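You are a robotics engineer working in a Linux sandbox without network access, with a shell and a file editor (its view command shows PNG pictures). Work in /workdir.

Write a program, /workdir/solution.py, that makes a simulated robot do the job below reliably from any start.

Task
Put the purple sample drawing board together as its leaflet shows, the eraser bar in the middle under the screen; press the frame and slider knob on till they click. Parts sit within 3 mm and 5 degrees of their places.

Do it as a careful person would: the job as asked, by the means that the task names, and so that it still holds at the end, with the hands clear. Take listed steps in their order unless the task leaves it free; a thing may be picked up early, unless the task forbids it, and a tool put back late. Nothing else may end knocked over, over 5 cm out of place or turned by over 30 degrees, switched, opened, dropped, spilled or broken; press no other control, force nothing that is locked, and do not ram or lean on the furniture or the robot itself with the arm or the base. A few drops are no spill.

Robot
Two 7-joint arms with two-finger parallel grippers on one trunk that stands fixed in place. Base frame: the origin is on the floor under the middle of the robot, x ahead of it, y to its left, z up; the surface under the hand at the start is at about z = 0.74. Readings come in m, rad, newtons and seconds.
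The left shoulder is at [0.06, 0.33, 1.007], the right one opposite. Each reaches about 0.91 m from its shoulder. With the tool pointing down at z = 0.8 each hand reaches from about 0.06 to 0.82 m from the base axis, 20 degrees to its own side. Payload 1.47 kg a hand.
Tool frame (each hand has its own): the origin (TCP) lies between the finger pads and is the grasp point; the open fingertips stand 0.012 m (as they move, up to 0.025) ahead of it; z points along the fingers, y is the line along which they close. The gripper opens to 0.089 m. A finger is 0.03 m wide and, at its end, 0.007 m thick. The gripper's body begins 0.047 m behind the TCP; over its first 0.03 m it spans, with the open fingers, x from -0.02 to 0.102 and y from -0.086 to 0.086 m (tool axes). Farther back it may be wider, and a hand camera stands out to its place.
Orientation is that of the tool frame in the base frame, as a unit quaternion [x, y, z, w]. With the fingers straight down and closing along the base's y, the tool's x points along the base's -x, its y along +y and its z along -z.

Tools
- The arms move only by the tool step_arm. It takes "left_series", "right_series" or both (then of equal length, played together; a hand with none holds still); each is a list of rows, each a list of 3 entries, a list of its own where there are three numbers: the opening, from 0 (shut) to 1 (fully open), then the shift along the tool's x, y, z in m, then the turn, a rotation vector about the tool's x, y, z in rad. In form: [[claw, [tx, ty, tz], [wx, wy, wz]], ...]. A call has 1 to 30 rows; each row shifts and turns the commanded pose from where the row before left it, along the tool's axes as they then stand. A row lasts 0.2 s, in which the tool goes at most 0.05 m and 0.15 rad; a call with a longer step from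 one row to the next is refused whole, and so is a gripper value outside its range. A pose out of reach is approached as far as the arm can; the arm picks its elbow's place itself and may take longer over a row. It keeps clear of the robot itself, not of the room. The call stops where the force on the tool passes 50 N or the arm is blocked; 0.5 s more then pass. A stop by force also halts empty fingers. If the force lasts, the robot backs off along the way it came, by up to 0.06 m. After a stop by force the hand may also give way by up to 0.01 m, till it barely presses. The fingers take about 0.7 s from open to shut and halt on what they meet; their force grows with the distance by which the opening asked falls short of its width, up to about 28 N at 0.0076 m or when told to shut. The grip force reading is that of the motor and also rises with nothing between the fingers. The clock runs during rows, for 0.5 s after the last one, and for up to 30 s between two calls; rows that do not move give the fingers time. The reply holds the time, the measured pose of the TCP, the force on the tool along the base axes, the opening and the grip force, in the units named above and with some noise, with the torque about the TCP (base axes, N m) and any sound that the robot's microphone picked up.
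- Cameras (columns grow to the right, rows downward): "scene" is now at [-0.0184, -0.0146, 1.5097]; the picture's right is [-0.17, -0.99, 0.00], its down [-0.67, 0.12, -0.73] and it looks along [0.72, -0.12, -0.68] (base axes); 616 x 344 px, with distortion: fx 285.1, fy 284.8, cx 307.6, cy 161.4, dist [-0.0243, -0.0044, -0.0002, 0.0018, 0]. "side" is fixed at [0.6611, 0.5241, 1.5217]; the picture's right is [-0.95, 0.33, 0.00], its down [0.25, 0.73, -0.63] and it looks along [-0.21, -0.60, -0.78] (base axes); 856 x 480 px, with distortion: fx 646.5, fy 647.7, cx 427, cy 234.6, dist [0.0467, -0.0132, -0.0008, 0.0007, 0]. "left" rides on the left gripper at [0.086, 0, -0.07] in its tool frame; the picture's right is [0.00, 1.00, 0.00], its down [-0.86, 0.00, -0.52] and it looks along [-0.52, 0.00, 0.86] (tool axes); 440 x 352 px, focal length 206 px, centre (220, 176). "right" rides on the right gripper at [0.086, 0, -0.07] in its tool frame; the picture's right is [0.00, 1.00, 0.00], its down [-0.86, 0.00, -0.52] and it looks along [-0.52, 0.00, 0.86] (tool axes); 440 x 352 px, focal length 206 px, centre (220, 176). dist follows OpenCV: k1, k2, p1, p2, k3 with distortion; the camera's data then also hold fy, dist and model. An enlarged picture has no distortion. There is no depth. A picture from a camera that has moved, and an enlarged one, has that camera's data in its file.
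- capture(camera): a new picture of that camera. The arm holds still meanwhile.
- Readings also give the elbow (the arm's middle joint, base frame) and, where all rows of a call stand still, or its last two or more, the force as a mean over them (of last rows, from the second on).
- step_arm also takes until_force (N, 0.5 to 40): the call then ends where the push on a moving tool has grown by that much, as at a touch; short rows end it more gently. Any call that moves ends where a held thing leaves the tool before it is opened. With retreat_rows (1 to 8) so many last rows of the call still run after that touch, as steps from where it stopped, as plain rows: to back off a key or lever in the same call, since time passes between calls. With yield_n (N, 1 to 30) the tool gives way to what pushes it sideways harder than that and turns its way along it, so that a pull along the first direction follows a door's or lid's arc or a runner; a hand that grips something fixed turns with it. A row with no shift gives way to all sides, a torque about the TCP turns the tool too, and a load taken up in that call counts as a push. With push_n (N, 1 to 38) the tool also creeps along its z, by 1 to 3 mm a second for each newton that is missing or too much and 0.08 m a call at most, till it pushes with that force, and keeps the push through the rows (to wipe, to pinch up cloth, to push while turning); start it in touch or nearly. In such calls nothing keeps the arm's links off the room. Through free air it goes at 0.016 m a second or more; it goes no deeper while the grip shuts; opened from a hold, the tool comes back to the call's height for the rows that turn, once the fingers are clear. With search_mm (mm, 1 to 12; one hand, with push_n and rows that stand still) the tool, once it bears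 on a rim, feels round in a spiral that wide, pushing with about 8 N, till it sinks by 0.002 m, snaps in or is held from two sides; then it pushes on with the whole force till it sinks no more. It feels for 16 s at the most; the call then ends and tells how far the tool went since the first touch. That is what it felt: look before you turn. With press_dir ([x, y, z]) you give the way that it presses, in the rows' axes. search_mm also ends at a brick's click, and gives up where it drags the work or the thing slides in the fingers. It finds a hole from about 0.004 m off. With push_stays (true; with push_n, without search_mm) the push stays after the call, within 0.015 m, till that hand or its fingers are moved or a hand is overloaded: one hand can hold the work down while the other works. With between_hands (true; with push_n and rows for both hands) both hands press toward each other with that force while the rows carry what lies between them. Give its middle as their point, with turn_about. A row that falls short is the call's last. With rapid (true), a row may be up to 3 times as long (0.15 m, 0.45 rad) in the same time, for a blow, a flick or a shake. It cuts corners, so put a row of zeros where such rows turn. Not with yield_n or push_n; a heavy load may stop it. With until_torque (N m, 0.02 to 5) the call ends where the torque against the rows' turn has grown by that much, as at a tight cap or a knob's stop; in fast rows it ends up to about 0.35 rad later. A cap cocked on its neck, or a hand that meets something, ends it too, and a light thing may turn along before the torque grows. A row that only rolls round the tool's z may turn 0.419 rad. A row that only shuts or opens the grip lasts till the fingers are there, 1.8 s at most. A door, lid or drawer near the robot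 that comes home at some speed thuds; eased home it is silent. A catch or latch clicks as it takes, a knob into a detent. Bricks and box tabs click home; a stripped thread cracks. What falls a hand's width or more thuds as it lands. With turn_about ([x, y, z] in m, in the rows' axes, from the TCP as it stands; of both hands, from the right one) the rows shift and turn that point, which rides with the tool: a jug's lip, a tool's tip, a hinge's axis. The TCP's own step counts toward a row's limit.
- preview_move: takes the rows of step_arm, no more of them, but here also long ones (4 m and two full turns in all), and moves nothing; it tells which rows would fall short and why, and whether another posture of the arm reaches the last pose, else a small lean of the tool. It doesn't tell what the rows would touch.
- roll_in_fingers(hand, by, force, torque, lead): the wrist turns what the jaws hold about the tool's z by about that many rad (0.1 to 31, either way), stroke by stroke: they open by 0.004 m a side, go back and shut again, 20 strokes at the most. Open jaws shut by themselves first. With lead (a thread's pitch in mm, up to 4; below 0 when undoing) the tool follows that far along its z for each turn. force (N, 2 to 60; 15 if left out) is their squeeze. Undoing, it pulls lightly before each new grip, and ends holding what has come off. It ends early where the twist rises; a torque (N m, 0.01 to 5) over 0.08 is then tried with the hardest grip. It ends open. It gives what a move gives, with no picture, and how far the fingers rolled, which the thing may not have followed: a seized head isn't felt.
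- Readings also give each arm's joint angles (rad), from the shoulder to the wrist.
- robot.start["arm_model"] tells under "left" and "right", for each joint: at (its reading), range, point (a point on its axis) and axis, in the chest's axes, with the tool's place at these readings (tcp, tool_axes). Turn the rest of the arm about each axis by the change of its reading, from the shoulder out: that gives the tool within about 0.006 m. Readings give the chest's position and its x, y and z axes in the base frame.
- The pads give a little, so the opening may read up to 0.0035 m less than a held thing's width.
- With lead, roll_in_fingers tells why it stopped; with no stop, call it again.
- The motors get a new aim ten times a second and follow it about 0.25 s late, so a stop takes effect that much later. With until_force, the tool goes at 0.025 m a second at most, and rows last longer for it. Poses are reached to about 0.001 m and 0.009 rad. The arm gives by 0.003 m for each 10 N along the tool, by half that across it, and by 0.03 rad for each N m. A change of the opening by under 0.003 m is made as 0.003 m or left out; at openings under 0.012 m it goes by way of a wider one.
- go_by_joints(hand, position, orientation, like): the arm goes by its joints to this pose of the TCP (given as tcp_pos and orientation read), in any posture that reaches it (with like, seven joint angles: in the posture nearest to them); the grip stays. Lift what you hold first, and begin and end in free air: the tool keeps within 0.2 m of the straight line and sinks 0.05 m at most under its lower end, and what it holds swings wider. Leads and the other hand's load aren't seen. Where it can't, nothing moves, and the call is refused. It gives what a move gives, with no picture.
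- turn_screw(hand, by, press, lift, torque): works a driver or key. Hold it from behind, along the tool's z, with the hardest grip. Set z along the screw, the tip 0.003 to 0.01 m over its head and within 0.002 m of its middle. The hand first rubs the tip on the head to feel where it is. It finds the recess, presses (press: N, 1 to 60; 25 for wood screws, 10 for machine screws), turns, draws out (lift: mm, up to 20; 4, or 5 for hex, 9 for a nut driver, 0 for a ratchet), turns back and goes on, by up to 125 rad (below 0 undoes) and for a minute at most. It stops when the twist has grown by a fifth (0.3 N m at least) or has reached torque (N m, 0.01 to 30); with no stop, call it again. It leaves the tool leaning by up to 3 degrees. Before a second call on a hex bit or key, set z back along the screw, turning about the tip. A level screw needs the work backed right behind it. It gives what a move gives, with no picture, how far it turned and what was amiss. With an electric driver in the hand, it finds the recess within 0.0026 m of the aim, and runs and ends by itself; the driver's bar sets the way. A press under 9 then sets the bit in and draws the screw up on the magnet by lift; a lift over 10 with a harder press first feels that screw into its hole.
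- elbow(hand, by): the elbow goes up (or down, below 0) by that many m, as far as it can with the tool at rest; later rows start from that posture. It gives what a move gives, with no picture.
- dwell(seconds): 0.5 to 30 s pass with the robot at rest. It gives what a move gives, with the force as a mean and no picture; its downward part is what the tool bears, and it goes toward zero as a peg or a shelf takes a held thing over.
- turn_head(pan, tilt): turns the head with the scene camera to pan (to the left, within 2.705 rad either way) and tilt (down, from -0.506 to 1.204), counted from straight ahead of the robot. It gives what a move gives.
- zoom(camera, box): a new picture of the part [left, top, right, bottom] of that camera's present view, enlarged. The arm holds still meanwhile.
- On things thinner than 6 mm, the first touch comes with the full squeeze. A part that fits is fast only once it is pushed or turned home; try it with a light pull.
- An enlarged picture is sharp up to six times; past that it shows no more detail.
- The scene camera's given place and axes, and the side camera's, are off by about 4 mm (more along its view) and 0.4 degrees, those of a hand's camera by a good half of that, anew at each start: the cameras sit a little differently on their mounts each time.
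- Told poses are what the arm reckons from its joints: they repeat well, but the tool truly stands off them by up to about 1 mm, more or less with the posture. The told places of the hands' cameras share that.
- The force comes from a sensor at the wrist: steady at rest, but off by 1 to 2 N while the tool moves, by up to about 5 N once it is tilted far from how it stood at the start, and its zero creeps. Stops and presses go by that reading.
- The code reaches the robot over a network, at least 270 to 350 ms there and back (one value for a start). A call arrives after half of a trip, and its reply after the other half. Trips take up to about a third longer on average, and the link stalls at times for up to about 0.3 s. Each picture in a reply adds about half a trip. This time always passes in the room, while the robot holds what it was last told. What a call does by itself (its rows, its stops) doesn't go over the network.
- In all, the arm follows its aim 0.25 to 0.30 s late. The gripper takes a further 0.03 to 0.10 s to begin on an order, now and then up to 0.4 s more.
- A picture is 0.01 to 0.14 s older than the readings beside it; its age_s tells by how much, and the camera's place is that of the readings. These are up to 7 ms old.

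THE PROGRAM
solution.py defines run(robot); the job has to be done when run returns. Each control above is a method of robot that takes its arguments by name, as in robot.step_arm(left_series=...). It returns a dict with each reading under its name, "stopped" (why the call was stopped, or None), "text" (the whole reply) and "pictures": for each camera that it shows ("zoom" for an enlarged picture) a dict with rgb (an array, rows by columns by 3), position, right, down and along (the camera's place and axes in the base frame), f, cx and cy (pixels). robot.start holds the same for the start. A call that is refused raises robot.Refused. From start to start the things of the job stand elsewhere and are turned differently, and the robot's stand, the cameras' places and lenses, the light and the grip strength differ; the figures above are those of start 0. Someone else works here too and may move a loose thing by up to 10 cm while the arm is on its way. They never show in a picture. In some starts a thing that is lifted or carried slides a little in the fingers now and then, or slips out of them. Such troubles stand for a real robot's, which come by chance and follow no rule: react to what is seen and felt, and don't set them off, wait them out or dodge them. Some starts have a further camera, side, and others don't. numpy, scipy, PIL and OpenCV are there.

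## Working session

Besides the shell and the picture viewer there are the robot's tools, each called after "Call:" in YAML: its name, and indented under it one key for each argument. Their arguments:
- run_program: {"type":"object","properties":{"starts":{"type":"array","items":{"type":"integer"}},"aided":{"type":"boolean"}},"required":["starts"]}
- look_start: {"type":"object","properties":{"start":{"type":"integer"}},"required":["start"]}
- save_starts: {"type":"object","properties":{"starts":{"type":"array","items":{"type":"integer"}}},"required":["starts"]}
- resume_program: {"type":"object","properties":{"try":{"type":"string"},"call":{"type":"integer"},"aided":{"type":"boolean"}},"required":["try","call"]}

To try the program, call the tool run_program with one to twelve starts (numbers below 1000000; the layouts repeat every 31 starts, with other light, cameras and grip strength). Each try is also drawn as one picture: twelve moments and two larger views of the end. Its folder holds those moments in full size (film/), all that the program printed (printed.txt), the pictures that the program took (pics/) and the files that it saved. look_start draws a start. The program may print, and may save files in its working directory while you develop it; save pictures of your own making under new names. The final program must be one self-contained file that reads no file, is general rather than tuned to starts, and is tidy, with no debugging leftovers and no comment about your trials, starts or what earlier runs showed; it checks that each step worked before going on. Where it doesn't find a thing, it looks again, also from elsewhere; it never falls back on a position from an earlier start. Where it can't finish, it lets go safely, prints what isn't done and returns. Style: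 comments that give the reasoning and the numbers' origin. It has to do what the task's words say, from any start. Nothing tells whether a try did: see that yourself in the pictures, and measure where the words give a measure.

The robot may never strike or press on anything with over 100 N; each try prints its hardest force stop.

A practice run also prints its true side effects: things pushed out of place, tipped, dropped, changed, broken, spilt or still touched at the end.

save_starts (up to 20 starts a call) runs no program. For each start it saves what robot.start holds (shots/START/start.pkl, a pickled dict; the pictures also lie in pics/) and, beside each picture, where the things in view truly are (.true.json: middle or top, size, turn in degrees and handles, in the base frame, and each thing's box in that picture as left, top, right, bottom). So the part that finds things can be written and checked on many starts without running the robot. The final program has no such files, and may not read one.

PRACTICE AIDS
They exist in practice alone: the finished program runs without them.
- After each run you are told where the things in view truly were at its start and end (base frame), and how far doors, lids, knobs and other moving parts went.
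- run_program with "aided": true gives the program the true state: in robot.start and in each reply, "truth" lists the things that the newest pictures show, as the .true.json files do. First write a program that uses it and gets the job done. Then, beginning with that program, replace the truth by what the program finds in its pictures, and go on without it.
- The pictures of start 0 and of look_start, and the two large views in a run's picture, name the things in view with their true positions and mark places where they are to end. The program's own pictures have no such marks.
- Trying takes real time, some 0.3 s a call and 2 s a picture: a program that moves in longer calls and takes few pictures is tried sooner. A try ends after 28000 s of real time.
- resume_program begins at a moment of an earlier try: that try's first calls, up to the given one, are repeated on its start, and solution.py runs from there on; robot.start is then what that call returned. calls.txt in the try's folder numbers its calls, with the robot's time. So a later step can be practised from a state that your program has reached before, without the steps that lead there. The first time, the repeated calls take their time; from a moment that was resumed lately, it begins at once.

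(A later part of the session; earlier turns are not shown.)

```bash
cd /workdir; cat > mont.py <<'E'
import sys,cv2,numpy as np
def mont(files,cols,out,scale=1.0,labels=None):
    ims=[cv2.imread(f) if isinstance(f,str) else f for f in files]
    h=max(i.shape[0] for i in ims); w=max(i.shape[1] for i in ims)
    rows=(len(ims)+cols-1)//cols
    M=np.zeros((rows*h,cols*w,3),np.uint8)
    for k,i in enumerate(ims):
        i=i.copy()
        lab=labels[k] if labels else (files[k].split('/')[-1][:-4] if isinstance(files[k],str) else str(k))
        cv2.putText(i,lab,(3,14),cv2.FONT_HERSHEY_SIMPLEX,0.5,(0,255,255),1)
        M[k//cols*h:k//cols*h+i.shape[0],k%cols*w:k%cols*w+i.shape[1]]=i
    if scale!=1: M=cv2.resize(M,None,fx=scale,fy=scale,interpolation=cv2.INTER_AREA)
    cv2.imwrite(out,M)
if __name__=='__main__':
    mont(sys.argv[4:],int(sys.argv[2]),sys.argv[1],float(sys.argv[3]))
E
mkdir -p tmp; python3 -c "
from mont import mont
mont([f'shots/{s}/pics/000_scene.png' for s in range(1,13)],3,'tmp/m.png',labels=[str(s) for s in range(1,13)])"
```

```text
(no output)
```

View /workdir/tmp/m.png

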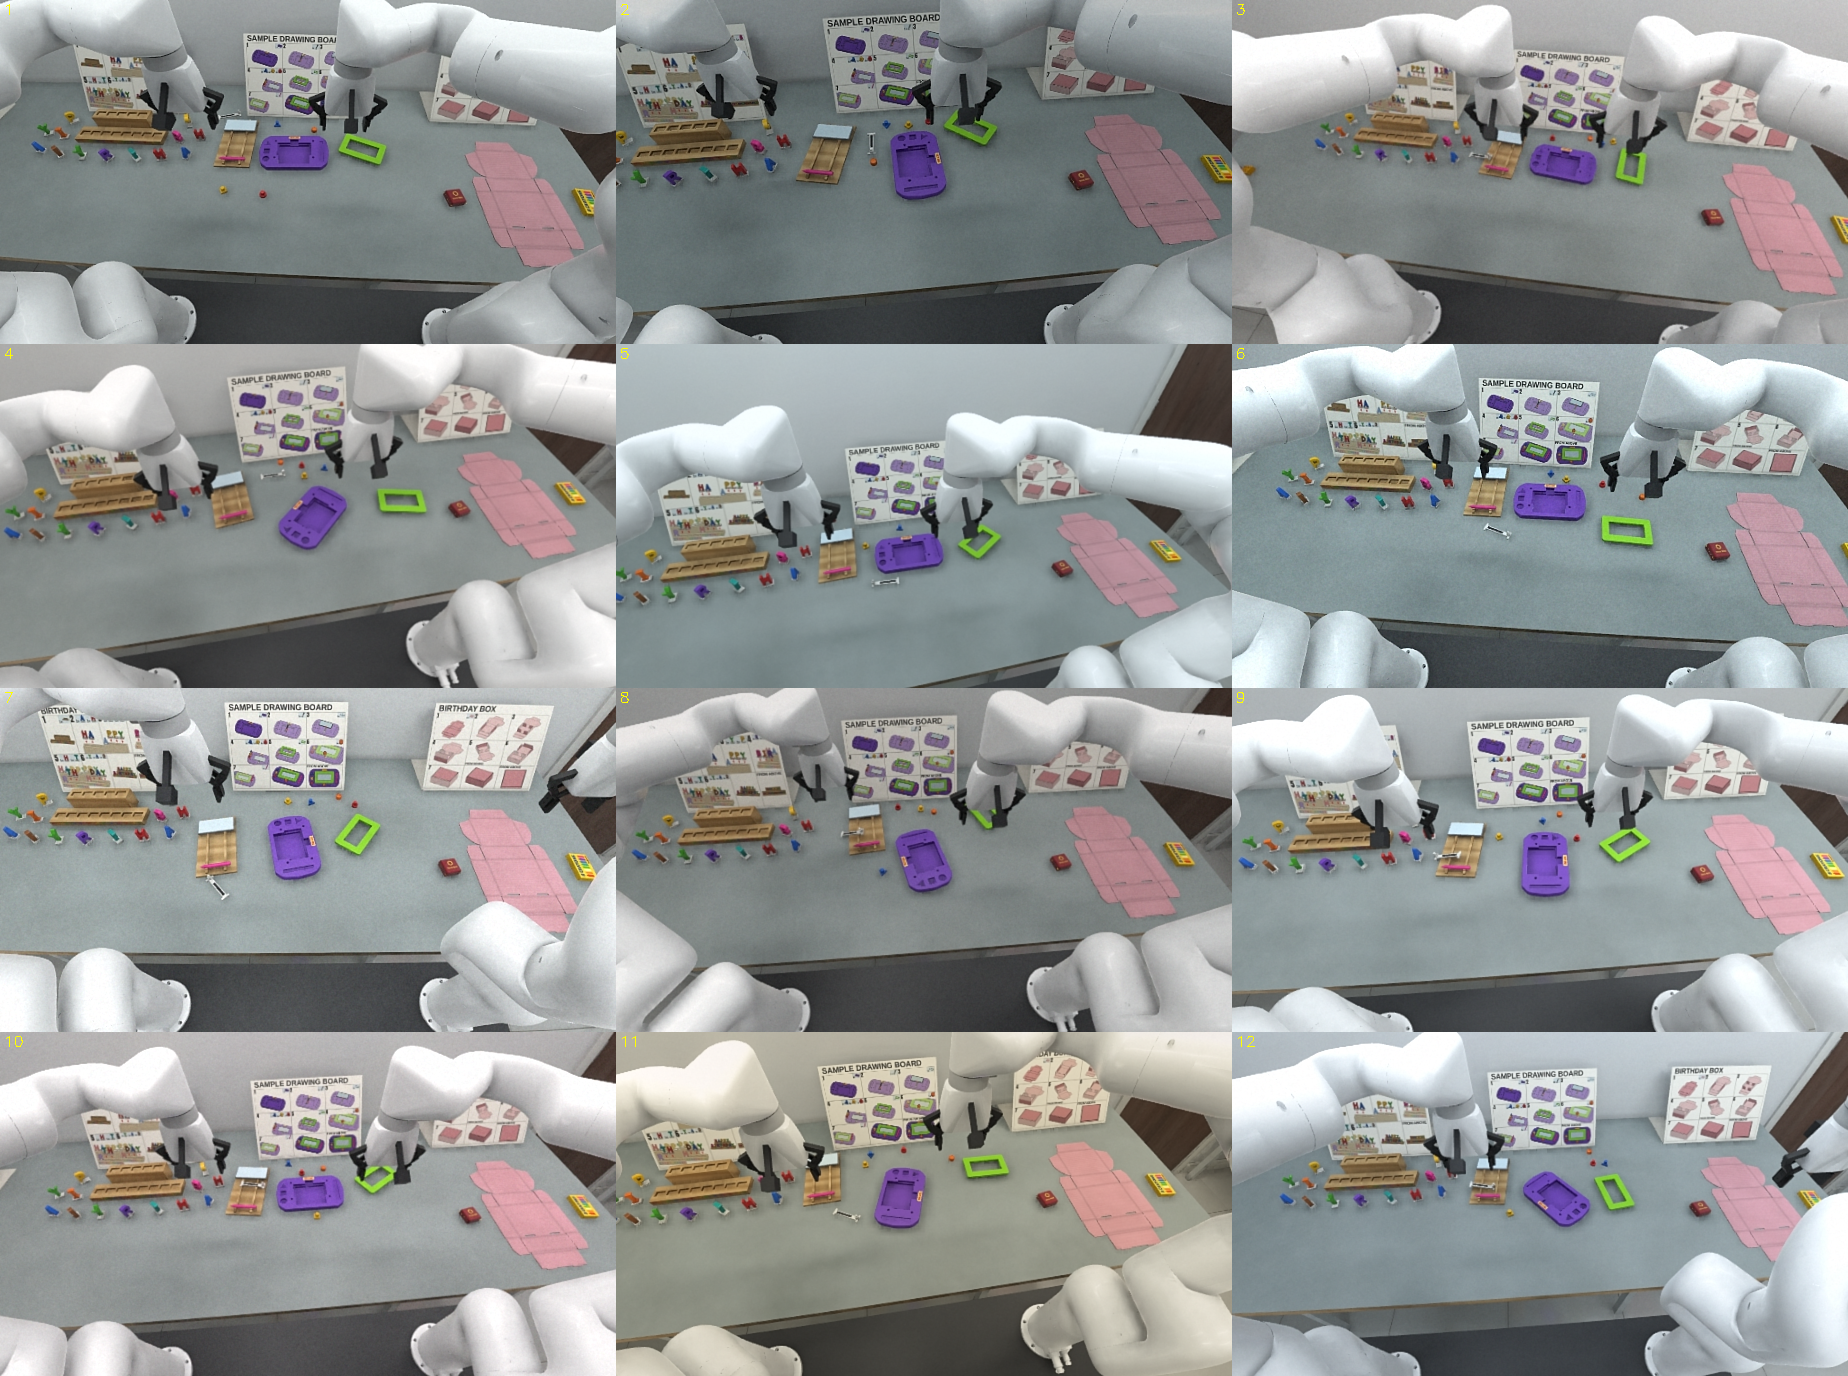

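```bash
cd /workdir; cat > tools_layouts.py <<'E'
import json,pickle,glob,numpy as np
def truth(s):
    th={}
    for f in glob.glob(f'shots/{s}/pics/*.true.json'):
        for t in json.load(open(f))['things']:
            th[t['name']]=t
    return th
if __name__=='__main__':
  for s in range(31):
    th=truth(s)
    d=pickle.load(open(f'shots/{s}/start.pkl','rb'))
    o=f"{s:2d}{'S' if 'side' in d['pictures'] else ' '}"
    for n,a in [('drawing board case','C'),('eraser bar','E'),('screen panel','P'),('round shape stamp','o'),('square shape stamp','s'),('triangle shape stamp','t'),('drawing stylus','Y'),('screen frame','F'),('slider knob','K')]:
        t=th.get(n)
        if t: 
            c=t['centre']; o+=f" {a}{c[0]*1000:.0f},{c[1]*1000:.0f}"
            if a in 'CEPF': o+=f"@{t['yaw']:.0f}"
            if t['tilt'] and a!='Y' or (a=='Y' and t['tilt']!=13): o+=f"!{t['tilt']}z{c[2]}"
        else: o+=f" {a}?"
    print(o)
E
python3 tools_layouts.py; grep -e '---' layouts.txt | cut -d' ' -f2,7- | cut -c1-90 | head -31; grep leaflet layouts.txt | grep -v MISS
```

```text
 0S C607,-90@-90 E501,92@170 P726,113@-91 o740,9 s509,221 t480,-154 Y565,115 F534,-290@-176 K743,-260
 1S C604,70@-87 E790,341@17 P720,280@-90 o430,156 s439,285 t749,145 Y559,280 F631,-172@-112 K722,2
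 2S C549,-37@-177 E645,100@-89 P692,221@-101 o723,-89 s710,-21 t721,54 Y534,253 F677,-221@-128 K567,93
 3S C608,-8@-97 E606,306@-10!7z0.758 P707,214@-96 o737,42 s748,-200 t724,-156 Y547,229 F627,-258@-13 K754,-109
 4S C497,-114@-45 E705,0@1 P694,167@-82 o736,-112 s679,-113 t707,-190 Y534,143 F508,-418@-102 K766,-35
 5S C607,-90@-90 E501,4@178 P723,167@-87 o832,189 s667,63 t740,-73 Y562,159 F613,-359@-55 K747,-228
 6S C607,10@-90 E479,169@-20 P720,230@-90 o699,-175 s716,-46 t742,14 Y559,230 F501,-234@-93 K648,-308
 7S C527,36@-169 E379,257@133 P605,297@-81 o714,-183 s731,60 t726,-27 Y446,271 F576,-178@-35 K755,-128
 8S C494,-39@13 E622,208@-7!15z0.763 P722,166@-84 o748,39 s732,-50 t454,92 Y562,151 F690,-295@23 K712,-99
 9S C523,-64@175 E565,249@171!15z0.767 P676,197@-97 o617,-180 s643,84 t708,-68 Y515,216 F581,-337@-60 K738,-135
10S C589,-64@-90 E638,144@-13 P699,149@-98 o694,-41 s487,-78 t745,5 Y539,171 F643,-323@-56 K711,-127
11S C529,-16@164 E483,168@-28 P728,258@-88 o750,-48 s695,101 t745,77 Y567,251 F618,-334@89 K679,-222
12S C578,-106@39 E642,151@-5!11z0.768 P754,120@-95 o742,-274 s523,55 t740,-324 Y594,134 F589,-317@9 K811,-272
13S C508,-10@149 E613,177@162!15z0.766 P693,222@-88 o681,-66 s710,117 t490,328 Y531,217 F564,-308@79 K642,-184
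14S C536,-62@83 E426,243@138 P652,195@-90 o744,-225 s701,26 t696,-20 Y491,195 F711,-370@-104 K654,-75
15S C607,10@-90 E601,251@-4 P659,251@-91 o729,-43 s723,160 t757,49 Y498,252 F545,-224@99 K486,0
16S C607,-40@-90 E459,165@35 P722,170@-100 o740,-91 s730,-180 t620,-190 Y564,199 F566,-310@136 K717,32
17S C471,-9@174 E588,275@-75 P720,180@-90 o594,-162 s440,103 t679,3 Y559,180 F618,-249@171 K667,-132
18S C552,65@-5 E637,390@157!15z0.768 P719,358@-89 o825,368 s501,242 t740,40 Y558,354 F599,-167@132 K692,217
19S C684,-12@179 E579,171@103 P765,285@-94 o522,96 s707,168 t463,101 Y604,297 F645,-201@-18 K801,-129
20S C616,82@0 E695,327@4!12z0.761 P767,267@-85 o728,-60 s447,288 t799,51 Y606,253 F619,-126@-177 K699,-251
21S C607,110@-90 E626,345@-6 P716,336@-96 o757,212 s757,125 t472,136 Y555,353 F511,-140@-172 K674,-59
22S C628,88@1 E498,359@-118 P727,309@-95 o815,-82 s768,-82 t696,-179 Y567,323 F639,-80@10 K622,-255
23S C607,10@-90 E485,130@4 P711,247@-82 o739,-115 s648,-233 t710,-59 Y551,225 F511,-234@73 K723,17
24S C520,13@179 E484,286@-40 P723,281@-88 o675,129 s611,150 t731,-72 Y562,277 F548,-174@-156 K688,23
25S C553,-63@167 E514,181@178 P764,184@-97 o746,-40 s718,-173 t723,-95 Y604,204 F755,-321@-96 K709,84
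26S C659,-79@85 E674,179@-9!11z0.769 P746,147@-96 o851,206 s568,-256 t517,114 Y586,163 F624,-386@-99 K796,-56
27S C519,83@-150 E657,344@-23!10z0.767 P746,352@-73 o738,35 s728,103 t418,245 Y592,305 F621,-123@-6 K782,49
28S C679,26@-92 E675,278@161 P746,293@-95 o787,-13 s768,178 t798,113 Y586,307 F550,-224@-61 K605,185
29S C500,-136@-179 E577,77@-11!13z0.762 P638,159@-72 o670,-186 s481,-4 t657,-51 Y485,109 F643,-409@-112 K558,-30
30S C607,-90@-90 E621,205@85 P723,131@-84 o735,-122 s726,-204 t468,-78 Y563,114 F584,-340@130 K712,7
0 L [0.4326, 0.1656, 0.9988] R [0.5736, -0.2699, 1.0044] [-0.173, 0.752] [-0.0002, -0.0001
1 L [0.4123, 0.2724, 1.0726] R [0.4575, -0.0698, 1.0358] [0.042, 0.901] [-0.0, -0.0002, 1.
2 L [0.5535, 0.3469, 0.995] R [0.4489, -0.1133, 1.0356] [-0.087, 0.908] [0.0001, -0.0002, 
3 L [0.4376, 0.1509, 1.0473] R [0.4428, -0.1342, 1.0428] [0.11, 0.869] [0.0001, 0.0, 1.006
4 L [0.4195, 0.1955, 1.011] R [0.4154, -0.2044, 1.0303] [-0.168, 0.913] [0.0001, -0.0002, 
5 L [0.4343, 0.1598, 1.071] R [0.4254, -0.1828, 1.0386] [-0.19, 0.714] [0.0001, 0.0001, 1.
6 L [0.4511, 0.2112, 1.033] R [0.4267, -0.1779, 1.0318] [0.063, 0.89] [0.0, -0.0001, 1.007
7 L [0.406, 0.2219, 1.0898] R [0.3919, -0.5542, 1.0743] [-0.009, 0.939] [-0.0, 0.0, 1.007]
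8 L [0.5708, 0.2069, 0.982] R [0.4252, -0.1834, 1.0118] [-0.08, 0.929] [-0.0001, -0.0, 1.0
9 L [0.424, 0.2538, 1.0251] R [0.466, -0.2104, 0.992] [-0.075, 0.899] [-0.0, 0.0001, 1.007
10 L [0.4703, 0.2208, 1.0217] R [0.4078, -0.2189, 1.0294] [-0.089, 0.874] [-0.0001, -0.0, 
11 L [0.4073, 0.2195, 1.0341] R [0.4336, -0.1622, 1.0623] [-0.155, 0.923] [0.0001, 0.0001,
12 L [0.4462, 0.1224, 1.0558] R [0.3404, -0.6163, 1.0641] [-0.08, 0.873] [0.0001, -0.0, 1.
13 L [0.452, 0.3024, 1.068] R [0.4347, -0.1565, 1.0336] [-0.162, 0.972] [-0.0001, -0.0001,
14 L [0.4089, 0.2178, 1.0899] R [0.3687, -0.1341, 1.0836] [0.023, 0.909] [0.0, 0.0001, 1.0
15 L [0.5072, 0.3919, 0.9929] R [0.3988, -0.5437, 1.0615] [-0.023, 0.866] [-0.0, 0.0001, 1
16 L [0.5585, 0.2324, 0.9844] R [0.4427, -0.1346, 1.0298] [-0.103, 0.902] [-0.0, 0.0001, 1
17 L [0.4259, 0.285, 1.0247] R [0.4827, -0.1293, 1.0162] [-0.019, 0.937] [-0.0, 0.0002, 1.
18 L [0.3884, 0.4251, 1.0641] R [0.3894, -0.0422, 1.0498] [0.103, 0.895] [0.0, -0.0001, 1.
19 L [0.4112, 0.2117, 1.0902] R [0.3822, -0.0834, 1.0806] [-0.042, 0.873] [-0.0001, 0.0, 1
20 L [0.3916, 0.2467, 1.06] R [0.381, -0.0889, 1.0839] [0.045, 0.867] [0.0, 0.0, 1.0068]
21 L [0.2789, 0.6648, 1.0548] R [0.5122, -0.0841, 1.0802] [0.033, 0.88] [0.0, 0.0001, 1.00
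22 L [0.4999, 0.2477, 0.9799] R [0.4506, -0.1071, 1.0351] [0.152, 0.84] [0.0001, 0.0, 1.00
23 L [0.4396, 0.273, 1.0402] R [0.5844, -0.2335, 0.9939] [-0.07, 0.892] [0.0002, 0.0002, 1
24 L [0.3649, 0.2845, 1.0892] R [0.3763, -0.1094, 1.0696] [-0.031, 0.923] [0.0, 0.0001, 1.
25 L [0.4164, 0.2015, 1.0517] R [0.4162, -0.2022, 1.0775] [-0.075, 0.902] [0.0, 0.0001, 1.
26 L [0.4285, 0.1737, 1.0328] R [0.4336, -0.1615, 1.0557] [-0.155, 0.852] [0.0, 0.0001, 1.
27 L [0.4835, 0.4206, 1.0093] R [0.4859, -0.1266, 1.0117] [0.042, 0.911] [0.0001, 0.0002, 
28 L [0.4221, 0.3326, 1.0445] R [0.4575, -0.0696, 0.9984] [0.054, 0.859] [-0.0001, 0.0, 1.
29 L [0.443, 0.1339, 1.022] R [0.4206, -0.193, 1.0678] [-0.216, 0.922] [0.0, 0.0, 1.0069]
30 L [0.3672, 0.1355, 1.0751] R [0.4677, -0.261, 1.0043] [-0.082, 0.89] [0.0001, 0.0001, 1
   drawing board leaflet  [0.892, -0.1, 0.873] [0.42, 0.193, 0.265] -90.0 0
   drawing board leaflet  [0.889, 0.01, 0.873] [0.42, 0.193, 0.265] -90.0 0
   drawing board leaflet  [0.883, -0.042, 0.873] [0.42, 0.193, 0.265] -91.0 0
```

```bash
cd /workdir; cat > solution.py <<'E'
import numpy as np
def run(robot):
    for b in ([226,22,288,57],[286,22,348,57],[226,48,288,83],[286,48,348,83],[226,70,288,105],[286,70,348,105]):
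        r=robot.zoom(camera="scene", box=b)
E
```

```text
(no output)
```

Call:
run_program:
  starts: [7]

```text
start 7: the program ran to its end; ended at 4 s after 6 calls; force stops 0; side effects: none; picture: runs/004_start7/film.png
truly, at the start (base frame, m): drawing board case middle [0.527, 0.036, 0.75], turned -169.0 degrees; eraser bar middle [0.379, 0.257, 0.752], turned 133.0 degrees; screen panel middle [0.605, 0.297, 0.76], turned -81.0 degrees; round shape stamp middle [0.714, -0.183, 0.751], turned 171.0 degrees; square shape stamp middle [0.731, 0.06, 0.751], turned 45.0 degrees; triangle shape stamp middle [0.726, -0.027, 0.751], turned 175.0 degrees; drawing stylus middle [0.446, 0.271, 0.761], turned -81.0 degrees; screen frame middle [0.576, -0.178, 0.748], turned -35.0 degrees; slider knob middle [0.755, -0.128, 0.747], turned -103.0 degrees; pink birthday box left side middle [0.41, -0.553, 0.741], turned to -0.0 degrees (shut 90.0, open 0.0); pink birthday box left front ear middle [0.318, -0.553, 0.741], turned to -0.0 degrees (shut 90.0, open 0.0); ring case middle [0.44, -0.445, 0.753], turned -80.0 degrees; pink birthday box middle [0.41, -0.66, 0.741], turned -90.0 degrees; pink birthday box left back ear middle [0.502, -0.553, 0.741], turned to 0.0 degrees (shut 90.0, open 0.0); pink birthday box front wall middle [0.318, -0.66, 0.741], turned to -0.0 degrees (shut 90.0, open 0.0); pink birthday box wall top middle [0.289, -0.66, 0.741], turned to -0.0 degrees (shut 90.0, open 0.0)
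truly, at the end (base frame, m): drawing board case middle [0.527, 0.036, 0.75], turned -169.0 degrees; eraser bar middle [0.379, 0.257, 0.752], turned 133.0 degrees; screen panel middle [0.605, 0.297, 0.76], turned -81.0 degrees; round shape stamp middle [0.714, -0.183, 0.751], turned 171.0 degrees; square shape stamp middle [0.731, 0.06, 0.751], turned 45.0 degrees; triangle shape stamp middle [0.726, -0.027, 0.751], turned 175.0 degrees; drawing stylus middle [0.446, 0.271, 0.761], turned -81.0 degrees; screen frame middle [0.576, -0.178, 0.748], turned -35.0 degrees; slider knob middle [0.755, -0.128, 0.747], turned -103.0 degrees; pink birthday box left side middle [0.41, -0.553, 0.741], turned to -0.0 degrees (shut 90.0, open 0.0); pink birthday box left front ear middle [0.318, -0.553, 0.741], turned to -0.0 degrees (shut 90.0, open 0.0); ring case middle [0.44, -0.445, 0.753], turned -80.0 degrees; pink birthday box middle [0.41, -0.66, 0.741], turned -90.0 degrees; pink birthday box left back ear middle [0.502, -0.553, 0.741], turned to 0.0 degrees (shut 90.0, open 0.0); pink birthday box front wall middle [0.318, -0.66, 0.741], turned to -0.0 degrees (shut 90.0, open 0.0); pink birthday box wall top middle [0.289, -0.66, 0.741], turned to -0.0 degrees (shut 90.0, open 0.0)
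truly, parts that move: pink birthday box left side turns from 90 (shut) to 0 (open) degrees: -0 at the start, -0 to -0 on the way, -0 at the end; pink birthday box left front ear turns from 90 (shut) to 0 (open) degrees: -0 at the start, -0 to -0 on the way, -0 at the end; pink birthday box left back ear turns from 90 (shut) to 0 (open) degrees: 0 at the start, 0 to 0 on the way, 0 at the end; pink birthday box front wall turns from 90 (shut) to 0 (open) degrees: -0 at the start, -0 to -0 on the way, -0 at the end; pink birthday box wall top turns from 90 (shut) to 0 (open) degrees: -0 at the start, -0 to -0 on the way, -0 at the end
```

```bash
cd /workdir; python3 mont.py tmp/m.png 2 1 runs/004_start7/pics/00[1-6]_zoom.png
```

```text
(no output)
```

View /workdir/tmp/m.png

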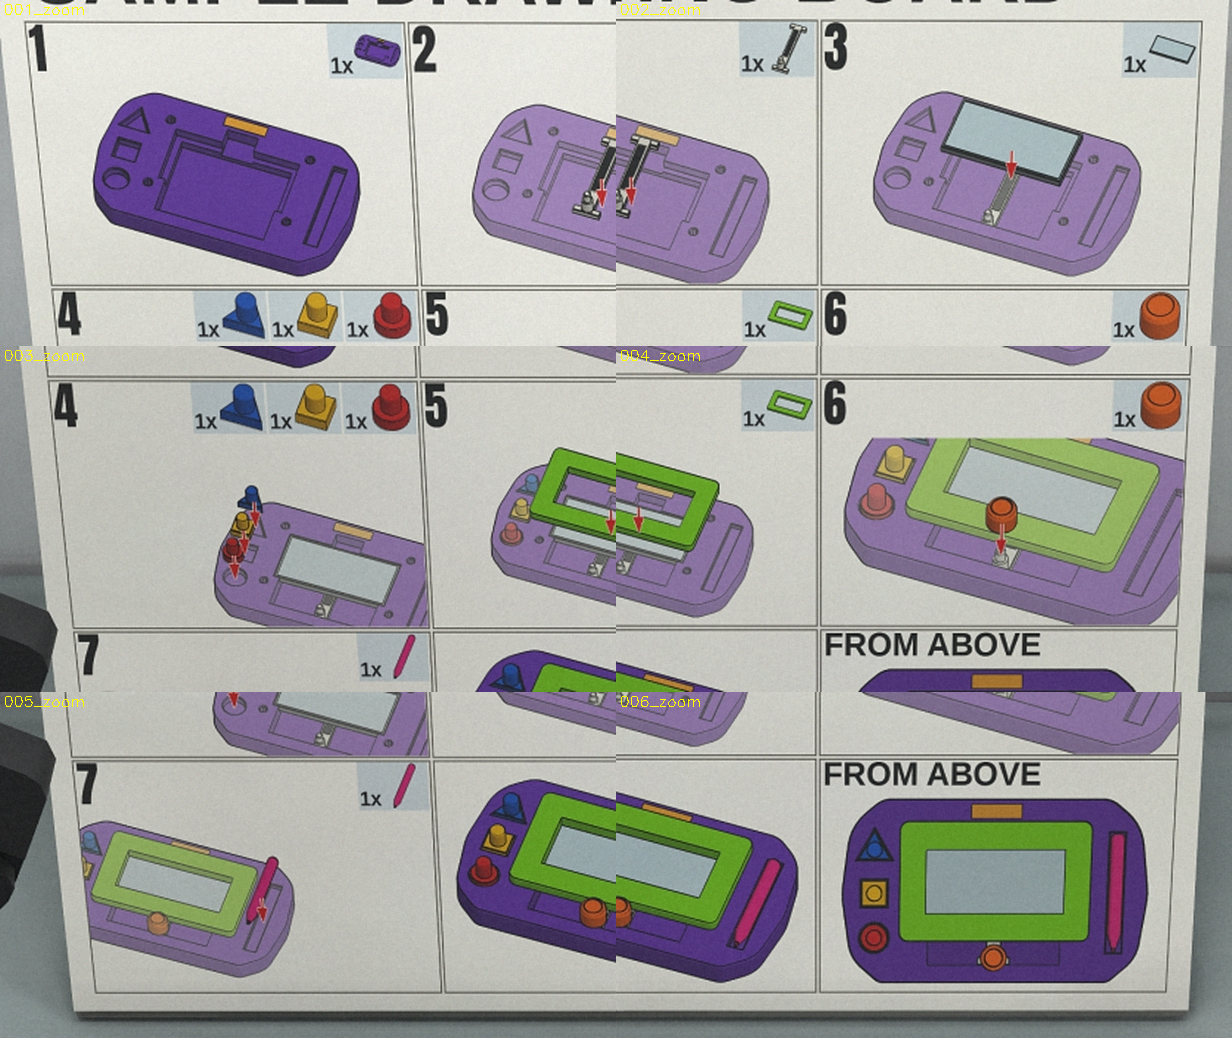

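```bash
cd /workdir
cat > lib0.py <<'E'
import numpy as np, cv2, pickle
from scipy.spatial.transform import Rotation as Rot
def down(yaw):
    # tool x (camera side) points along yaw
    c,s=np.cos(yaw),np.sin(yaw)
    x=np.array([c,s,0.]); z=np.array([0,0,-1.]); return np.column_stack([x,np.cross(z,x),z])
class Bot:
    def __init__(s,robot):
        s.r=robot; s.st=dict(robot.start); s.grip={'left':1.,'right':1.}; s.shots=[]
    def upd(s,r):
        s.st.update(r); return r
    def pose(s,h):
        return np.array(s.st[h+'_tcp_pos']),Rot.from_quat(s.st[h+'_orientation']).as_matrix()
    def rows(s,h,p,R,step=0.04,ang=0.14,g=None):
        p0,R0=s.pose(h); g=s.grip[h] if g is None else g
        w=Rot.from_matrix(R0.T@R).as_rotvec(); d=np.array(p)-p0
        n=int(max(1,np.ceil(np.linalg.norm(d)/step),np.ceil(np.linalg.norm(w)/ang)))
        out=[];Rc=R0
        for i in range(n):
            out.append([g,list(map(float,Rc.T@d/n)),list(map(float,w/n))]); Rc=Rc@Rot.from_rotvec(w/n).as_matrix()
        return out
    def move(s,h,p,R=None,g=None,step=0.04,**k):
        if R is None: R=s.pose(h)[1]
        if g is not None: s.grip[h]=g
        rows=s.rows(h,p,R,step)
        for i in range(0,len(rows),30):
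            r=s.upd(s.r.step_arm(**{h+'_series':rows[i:i+30]},**k))
        p1,R1=s.pose(h)
        print('move',h,np.round(p,4),'err',np.round((p1-p)*1e3,1),np.round(Rot.from_matrix(R1@R.T).as_rotvec(),4),r['stopped'],'F',r[h+'_contact_force'],'gap',r[h+'_finger_gap'],list(r.get('pictures',{})))
        return r
    def zoom_at(s,h,X,size,tag=''):
        p,R=s.pose(h)
        c=p+R@np.array([0.086,0,-0.07]); al=R@np.array([-0.515,0,0.857]); dn=R@np.array([-0.857,0,-0.515]); rt=R[:,1]
        d=np.array(X)-c; z=d@al; u=220+206*(d@rt)/z; v=176+206*(d@dn)/z
        hh=max(206*size/2/z,176/6); hw=hh*1.25
        hh=min(hh,176);hw=min(hw,220)
        u=np.clip(u,hw,440-hw); v=np.clip(v,hh,352-hh)
        r=s.upd(s.r.zoom(camera=h,box=[float(u-hw),float(v-hh),float(u+hw),float(v+hh)]))
        pic=r['pictures']['zoom']; s.shots.append(dict(pic,tag=tag,hand=h,pose=s.pose(h),gap=s.st[h+'_finger_gap'])); return pic
    def save(s): pickle.dump(s.shots,open('shots.pkl','wb'))
E
cat > exp.py <<'E'
def run(robot):
    b=Bot(robot)
    T={t['name']:t for t in robot.start['truth']}
    r=b.move('left',[0.40,0.42,1.0],down(np.pi))
    print(r['text'])
    C=np.array([0.607,-0.09,0.76])
    for yaw in (180,120,60,240):
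        y=np.radians(yaw); e=np.array([np.cos(y),np.sin(y),0])
        b.move('right',C-0.03*e+[0,0,0.12],down(y))
        print(b.st['right_joint angles'])
        b.zoom_at('right',C,0.26,'case')
        for dx in (-0.03,0.03):
            for dy in (-0.075,0,0.075):
                b.zoom_at('right',C+[dx,dy,0],0.095,'case')
        if yaw==60: b.move('right',C+[0,0,0.12],down(np.pi*0.9))
    b.save()
E
cat lib0.py exp.py > solution.py
```

```text
(no output)
```

Call:
run_program:
  starts: [0]
  aided: true

```text
start 0: the program ran to its end; ended at 30 s after 34 calls; force stops 0; side effects: none; picture: runs/005_start0/film.png
truly, at the start (base frame, m): drawing board case middle [0.607, -0.09, 0.75], turned -90.0 degrees; eraser bar middle [0.501, 0.092, 0.752], turned 170.0 degrees; screen panel middle [0.726, 0.113, 0.76], turned -91.0 degrees; round shape stamp middle [0.74, 0.009, 0.751], turned 97.0 degrees; square shape stamp middle [0.509, 0.221, 0.751], turned 46.0 degrees; triangle shape stamp middle [0.48, -0.154, 0.751], turned -101.0 degrees; drawing stylus middle [0.565, 0.115, 0.761], turned -91.0 degrees; screen frame middle [0.534, -0.29, 0.748], turned -176.0 degrees; slider knob middle [0.743, -0.26, 0.747], turned 93.0 degrees; capital a sign letter middle [0.575, 0.295, 0.765], turned 170.0 degrees; parts rest middle [0.656, 0.114, 0.75], turned -91.0 degrees; capital h sign letter middle [0.56, 0.38, 0.765], turned -78.0 degrees; capital h sign letter middle [0.66, 0.27, 0.765], turned -82.0 degrees; capital b sign letter middle [0.645, 0.345, 0.765], turned -110.0 degrees; drawing board leaflet middle [0.892, -0.1, 0.873], turned -90.0 degrees; capital t sign letter middle [0.555, 0.47, 0.765], turned -125.0 degrees
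truly, at the end (base frame, m): drawing board case middle [0.607, -0.09, 0.75], turned -90.0 degrees; eraser bar middle [0.501, 0.092, 0.752], turned 170.0 degrees; screen panel middle [0.726, 0.113, 0.76], turned -91.0 degrees; round shape stamp middle [0.74, 0.009, 0.751], turned 97.0 degrees; square shape stamp middle [0.509, 0.221, 0.751], turned 46.0 degrees; triangle shape stamp middle [0.48, -0.154, 0.751], turned -101.0 degrees; drawing stylus middle [0.565, 0.115, 0.761], turned -91.0 degrees; screen frame middle [0.534, -0.29, 0.748], turned -176.0 degrees; slider knob middle [0.743, -0.26, 0.747], turned 93.0 degrees; parts rest middle [0.656, 0.114, 0.75], turned -91.0 degrees; drawing board leaflet middle [0.892, -0.1, 0.873], turned -90.0 degrees; capital t sign letter middle [0.555, 0.47, 0.765], turned -125.0 degrees; capital h sign letter middle [0.56, 0.38, 0.765], turned -78.0 degrees; capital r sign letter middle [0.55, 0.57, 0.765], turned -30.0 degrees; capital a sign letter middle [0.575, 0.295, 0.765], turned 170.0 degrees; capital b sign letter middle [0.645, 0.345, 0.765], turned -110.0 degrees
move left [0.4  0.42 1.  ] err [0.9 0.4 0.7] [-0.004 -0.002  0.   ] None F [-0.4, -0.4, -0.2] gap 0.0888 []
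clock: 2.1
left_tcp_pos: [0.4009, 0.4204, 1.0007]
left_orientation: [0.0, 1.0, -0.002, 0.001]
left_contact_force: [-0.4, -0.4, -0.2]
left_wrist_torque: [0.07, -0.04, 0.01]
left_finger_gap: 0.0888
left_gripper_force: 0.1
left_joint angles: [0.592, -0.574, -0.703, 2.335, -0.372, 1.283, -3.06]
left_elbow: [-0.0249, 0.4279, 1.2751]
right_tcp_pos: [0.5737, -0.2704, 1.0043]
right_orientation: [-0.001, 1.0, -0.001, -0.001]
right_contact_force: [-0.1, -0.3, -0.2]
right_wrist_torque: [0.02, -0.02, 0.01]
right_finger_gap: 0.0888
right_gripper_force: 0.0
right_joint angles: [-1.063, 0.632, 1.525, 1.728, -0.641, 1.419, -2.58]
right_elbow: [0.191, -0.457, 1.2421]
left joints allow a turn about the tool's z of: [0.873, -6.283]
chest position: [-0.0002, -0.0001, 1.007]
chest axes: [[1.0, 0.0001, 0.0], [-0.0001, 1.0, 0.0], [0.0, 0.0, 1.0]]
head pan, tilt: [-0.173, 0.752]
move right [ 0.637 -0.09   0.88 ] err [ 0.8 -1.7  0.4] [-0.002  0.002  0.002] None F [-0.1, 0.0, -0.3] gap 0.0888 []
[-0.319, 0.941, 1.119, 1.396, -0.848, 1.326, -2.309]
move right [ 0.622 -0.116  0.88 ] err [-0.4  1.  -0.1] [ 0.0015 -0.0055 -0.    ] None F [0.0, -0.1, -0.3] gap 0.0888 []
[-0.367, 0.778, 1.004, 1.557, -0.693, 1.192, -1.325]
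move right [ 0.592 -0.116  0.88 ] err [-0.5  1.4 -0.7] [-0.0027  0.0007 -0.0017] None F [0.0, 0.0, -0.1] gap 0.0888 []
[-0.318, 0.602, 0.866, 1.703, -0.513, 1.082, -0.333]
move right [ 0.607 -0.09   0.88 ] err [ 0.  -0.4  0.8] [ 0.0026  0.0036 -0.001 ] None F [-0.2, 0.0, 0.1] gap 0.0888 []
move right [ 0.622 -0.064  0.88 ] err [-1.1 -1.6 -0.4] [ 0.0055 -0.0015 -0.0841] None F [-0.2, 0.1, -0.1] gap 0.0888 []
[-0.372, 1.388, 1.681, 1.393, -1.407, 1.703, -3.061]
```

```bash
cd /workdir; ls runs/005_start0; cat runs/005_start0/printed.txt | cut -c1-300
```

```text
calls.txt
film
film.png
pics
printed.txt
shots.pkl
solution.py
move left [0.4  0.42 1.  ] err [0.9 0.4 0.7] [-0.004 -0.002  0.   ] None F [-0.4, -0.4, -0.2] gap 0.0888 []
clock: 2.1
left_tcp_pos: [0.4009, 0.4204, 1.0007]
left_orientation: [0.0, 1.0, -0.002, 0.001]
left_contact_force: [-0.4, -0.4, -0.2]
left_wrist_torque: [0.07, -0.04, 0.01]
left_finger_gap: 0.0888
left_gripper_force: 0.1
left_joint angles: [0.592, -0.574, -0.703, 2.335, -0.372, 1.283, -3.06]
left_elbow: [-0.0249, 0.4279, 1.2751]
right_tcp_pos: [0.5737, -0.2704, 1.0043]
right_orientation: [-0.001, 1.0, -0.001, -0.001]
right_contact_force: [-0.1, -0.3, -0.2]
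right_wrist_torque: [0.02, -0.02, 0.01]
right_finger_gap: 0.0888
right_gripper_force: 0.0
right_joint angles: [-1.063, 0.632, 1.525, 1.728, -0.641, 1.419, -2.58]
right_elbow: [0.191, -0.457, 1.2421]
left joints allow a turn about the tool's z of: [0.873, -6.283]
chest position: [-0.0002, -0.0001, 1.007]
chest axes: [[1.0, 0.0001, 0.0], [-0.0001, 1.0, 0.0], [0.0, 0.0, 1.0]]
head pan, tilt: [-0.173, 0.752]
move right [ 0.637 -0.09   0.88 ] err [ 0.8 -1.7  0.4] [-0.002  0.002  0.002] None F [-0.1, 0.0, -0.3] gap 0.0888 []
[-0.319, 0.941, 1.119, 1.396, -0.848, 1.326, -2.309]
move right [ 0.622 -0.116  0.88 ] err [-0.4  1.  -0.1] [ 0.0015 -0.0055 -0.    ] None F [0.0, -0.1, -0.3] gap 0.0888 []
[-0.367, 0.778, 1.004, 1.557, -0.693, 1.192, -1.325]
move right [ 0.592 -0.116  0.88 ] err [-0.5  1.4 -0.7] [-0.0027  0.0007 -0.0017] None F [0.0, 0.0, -0.1] gap 0.0888 []
[-0.318, 0.602, 0.866, 1.703, -0.513, 1.082, -0.333]
move right [ 0.607 -0.09   0.88 ] err [ 0.  -0.4  0.8] [ 0.0026  0.0036 -0.001 ] None F [-0.2, 0.0, 0.1] gap 0.0888 []
move right [ 0.622 -0.064  0.88 ] err [-1.1 -1.6 -0.4] [ 0.0055 -0.0015 -0.0841] None F [-0.2, 0.1, -0.1] gap 0.0888 []
[-0.372, 1.388, 1.681, 1.393, -1.407, 1.703, -3.061]
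```

```bash
cd /workdir; cat > viz.py <<'E'
import numpy as np,cv2,pickle
def proj(pic,X):
    d=np.asarray(X)-pic['position']; z=d@pic['along']
    return np.stack([pic['cx']+pic['f']*(d@pic['right'])/z,pic['cy']+pic['f']*(d@pic['down'])/z],-1),z
def ortho(pics,c,yaw,w,h,res,grid=0.01):
    # image right = local x (yaw), image up = local y
    ex=np.array([np.cos(yaw),np.sin(yaw),0]); ey=np.array([-ex[1],ex[0],0])
    xs=np.arange(-w/2,w/2,res); ys=-np.arange(-h/2,h/2,res)
    X=np.array(c)+xs[None,:,None]*ex+ys[:,None,None]*ey
    out=np.zeros(X.shape,np.uint8)
    for p in sorted(pics,key=lambda p:p['f']):
        uv,z=proj(p,X); uv=(uv-0.5).astype(np.float32)
        H,W=p['rgb'].shape[:2]
        m=(uv[...,0]>0)&(uv[...,0]<W-1)&(uv[...,1]>0)&(uv[...,1]<H-1)&(z>0)
        out[m]=cv2.remap(p['rgb'],uv[...,0],uv[...,1],cv2.INTER_CUBIC)[m]
    out=out[...,::-1].copy()
    if grid:
        for g in np.arange(-np.floor(w/2/grid),w/2/grid+1e-6):
            u=int(round((g*grid+w/2)/res)); cv2.line(out,(u,0),(u,8),(0,255,255)); cv2.putText(out,f'{g*grid*1e3:.0f}',(u-10,20),0,0.35,(0,255,255))
        for g in np.arange(-np.floor(h/2/grid),h/2/grid+1e-6):
            v=int(round((h/2-g*grid)/res)); cv2.line(out,(0,v),(8,v),(0,255,255)); cv2.putText(out,f'{g*grid*1e3:.0f}',(10,v+4),0,0.35,(0,255,255))
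    return out
E
python3 -c "
from viz import *
S=pickle.load(open('runs/005_start0/shots.pkl','rb'))
print([round(s['f']) for s in S[:7]])
cv2.imwrite('tmp/m.png',ortho(S[:7],[0.607,-0.09,0.76],-np.pi/2,0.27,0.17,0.0002))
"
```

```text
[260, 654, 654, 654, 769, 768, 768]
```

View /workdir/tmp/m.png

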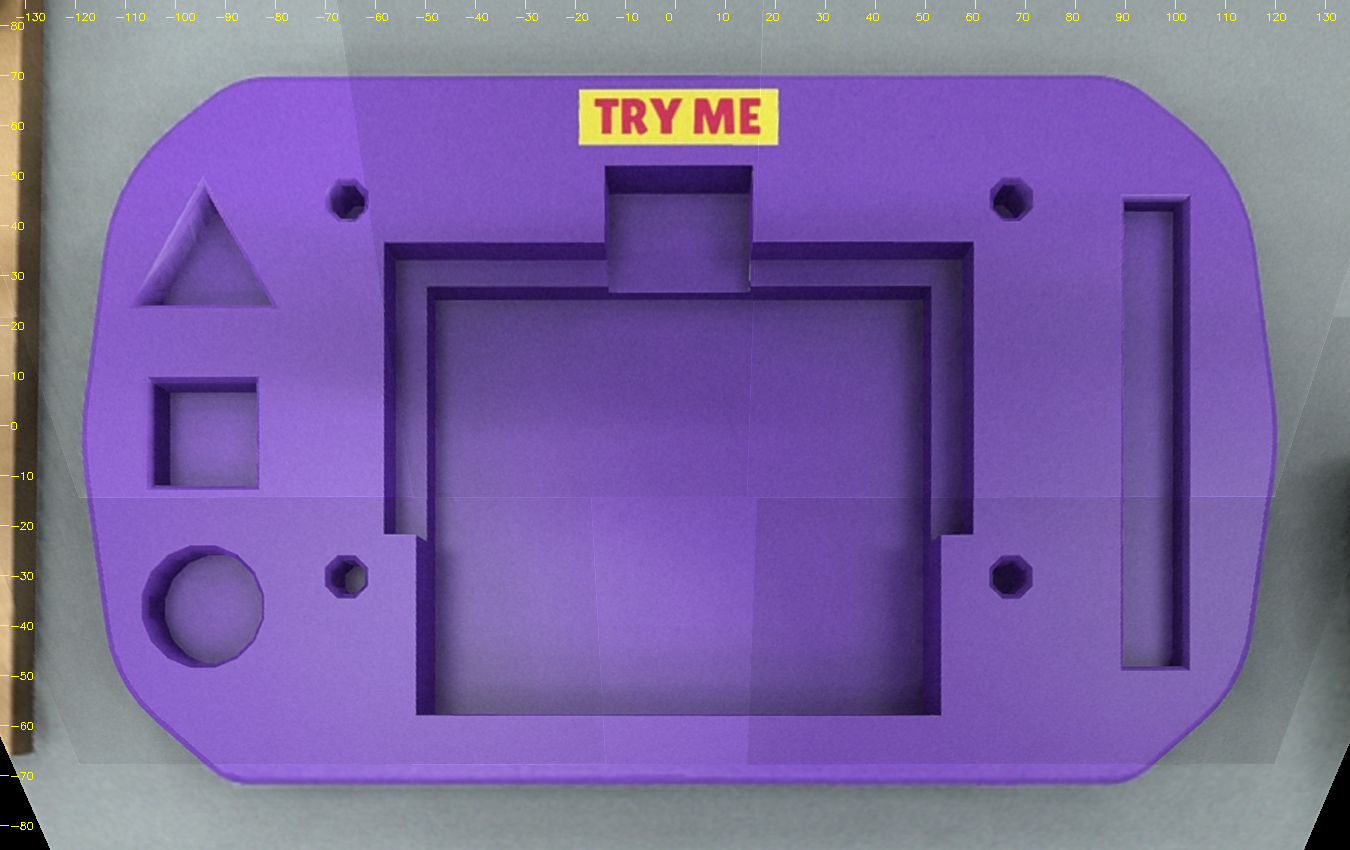

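```bash
cd /workdir; cat > exp.py <<'E'
def tilted(yaw,t):
    return down(yaw)@Rot.from_rotvec([0,t,0]).as_matrix()
def run(robot):
    b=Bot(robot)
    T={t['name']:t for t in robot.start['truth']}
    def views(h,name,size,yaws,up=0.06,off=0.0):
        C=np.array(T[name]['centre'])
        for yaw in yaws:
            y=np.radians(yaw); e=np.array([np.cos(y),np.sin(y),0])
            b.move(h,C+off*e+[0,0,up],down(y))
            b.zoom_at(h,C,size,name)
    b.move('right',[0.45,-0.40,1.0],down(np.pi*0.8))
    C=np.array([0.607,-0.09,0.76])
    for yaw in (180,120,60):
        y=np.radians(yaw); e=np.array([np.cos(y),np.sin(y),0])
        b.move('left',C-0.03*e+[0,0,0.12],down(y))
        for dy in (-0.06,0.06):
            b.zoom_at('left',C+[0,dy,0],0.16,'case')
    views('left','eraser bar',0.10,(60,120,170),0.07,-0.02)
    views('left','square shape stamp',0.04,(170,110,50),0.06,-0.0)
    views('left','drawing stylus',0.10,(50,110,170),0.07,-0.02)
    views('left','screen panel',0.13,(170,130,90),0.08,-0.02)
    views('left','round shape stamp',0.04,(120,170),0.06,-0.0)
    b.move('left',[0.45,0.35,0.95],down(np.pi*0.9))
    views('right','screen frame',0.17,(200,140,90,30),0.09,-0.02)
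    views('right','triangle shape stamp',0.04,(60,120,180),0.06)
    views('right','slider knob',0.04,(180,120),0.06)
    # fine steps
    p,R=b.pose('right')
    for d in ([0,0,0],[0,0,0],[0.0005,0,0],[0.0005,0,0],[0.0005,0,0],[-0.0005,0,0],[-0.0005,0,0],[-0.0005,0,0],[0,0.0005,0],[0,0.0005,0],[0,0.0005,0],[0,-0.0005,0],[0,-0.0005,0],[0,-0.0005,0],[0,0,0.0005],[0,0,0.0005],[0,0,-0.0005],[0,0,-0.0005]):
        b.upd(robot.step_arm(right_series=[[1,d,[0,0,0]]]))
        p1,R1=b.pose('right'); print('fine',d,np.round(R.T@(p1-p)*1e3,1),np.round(Rot.from_matrix(R.T@R1).as_rotvec()*1e3,1),b.st['clock'])
    b.save()
E
cat lib0.py exp.py > solution.py
```

```text
(no output)
```

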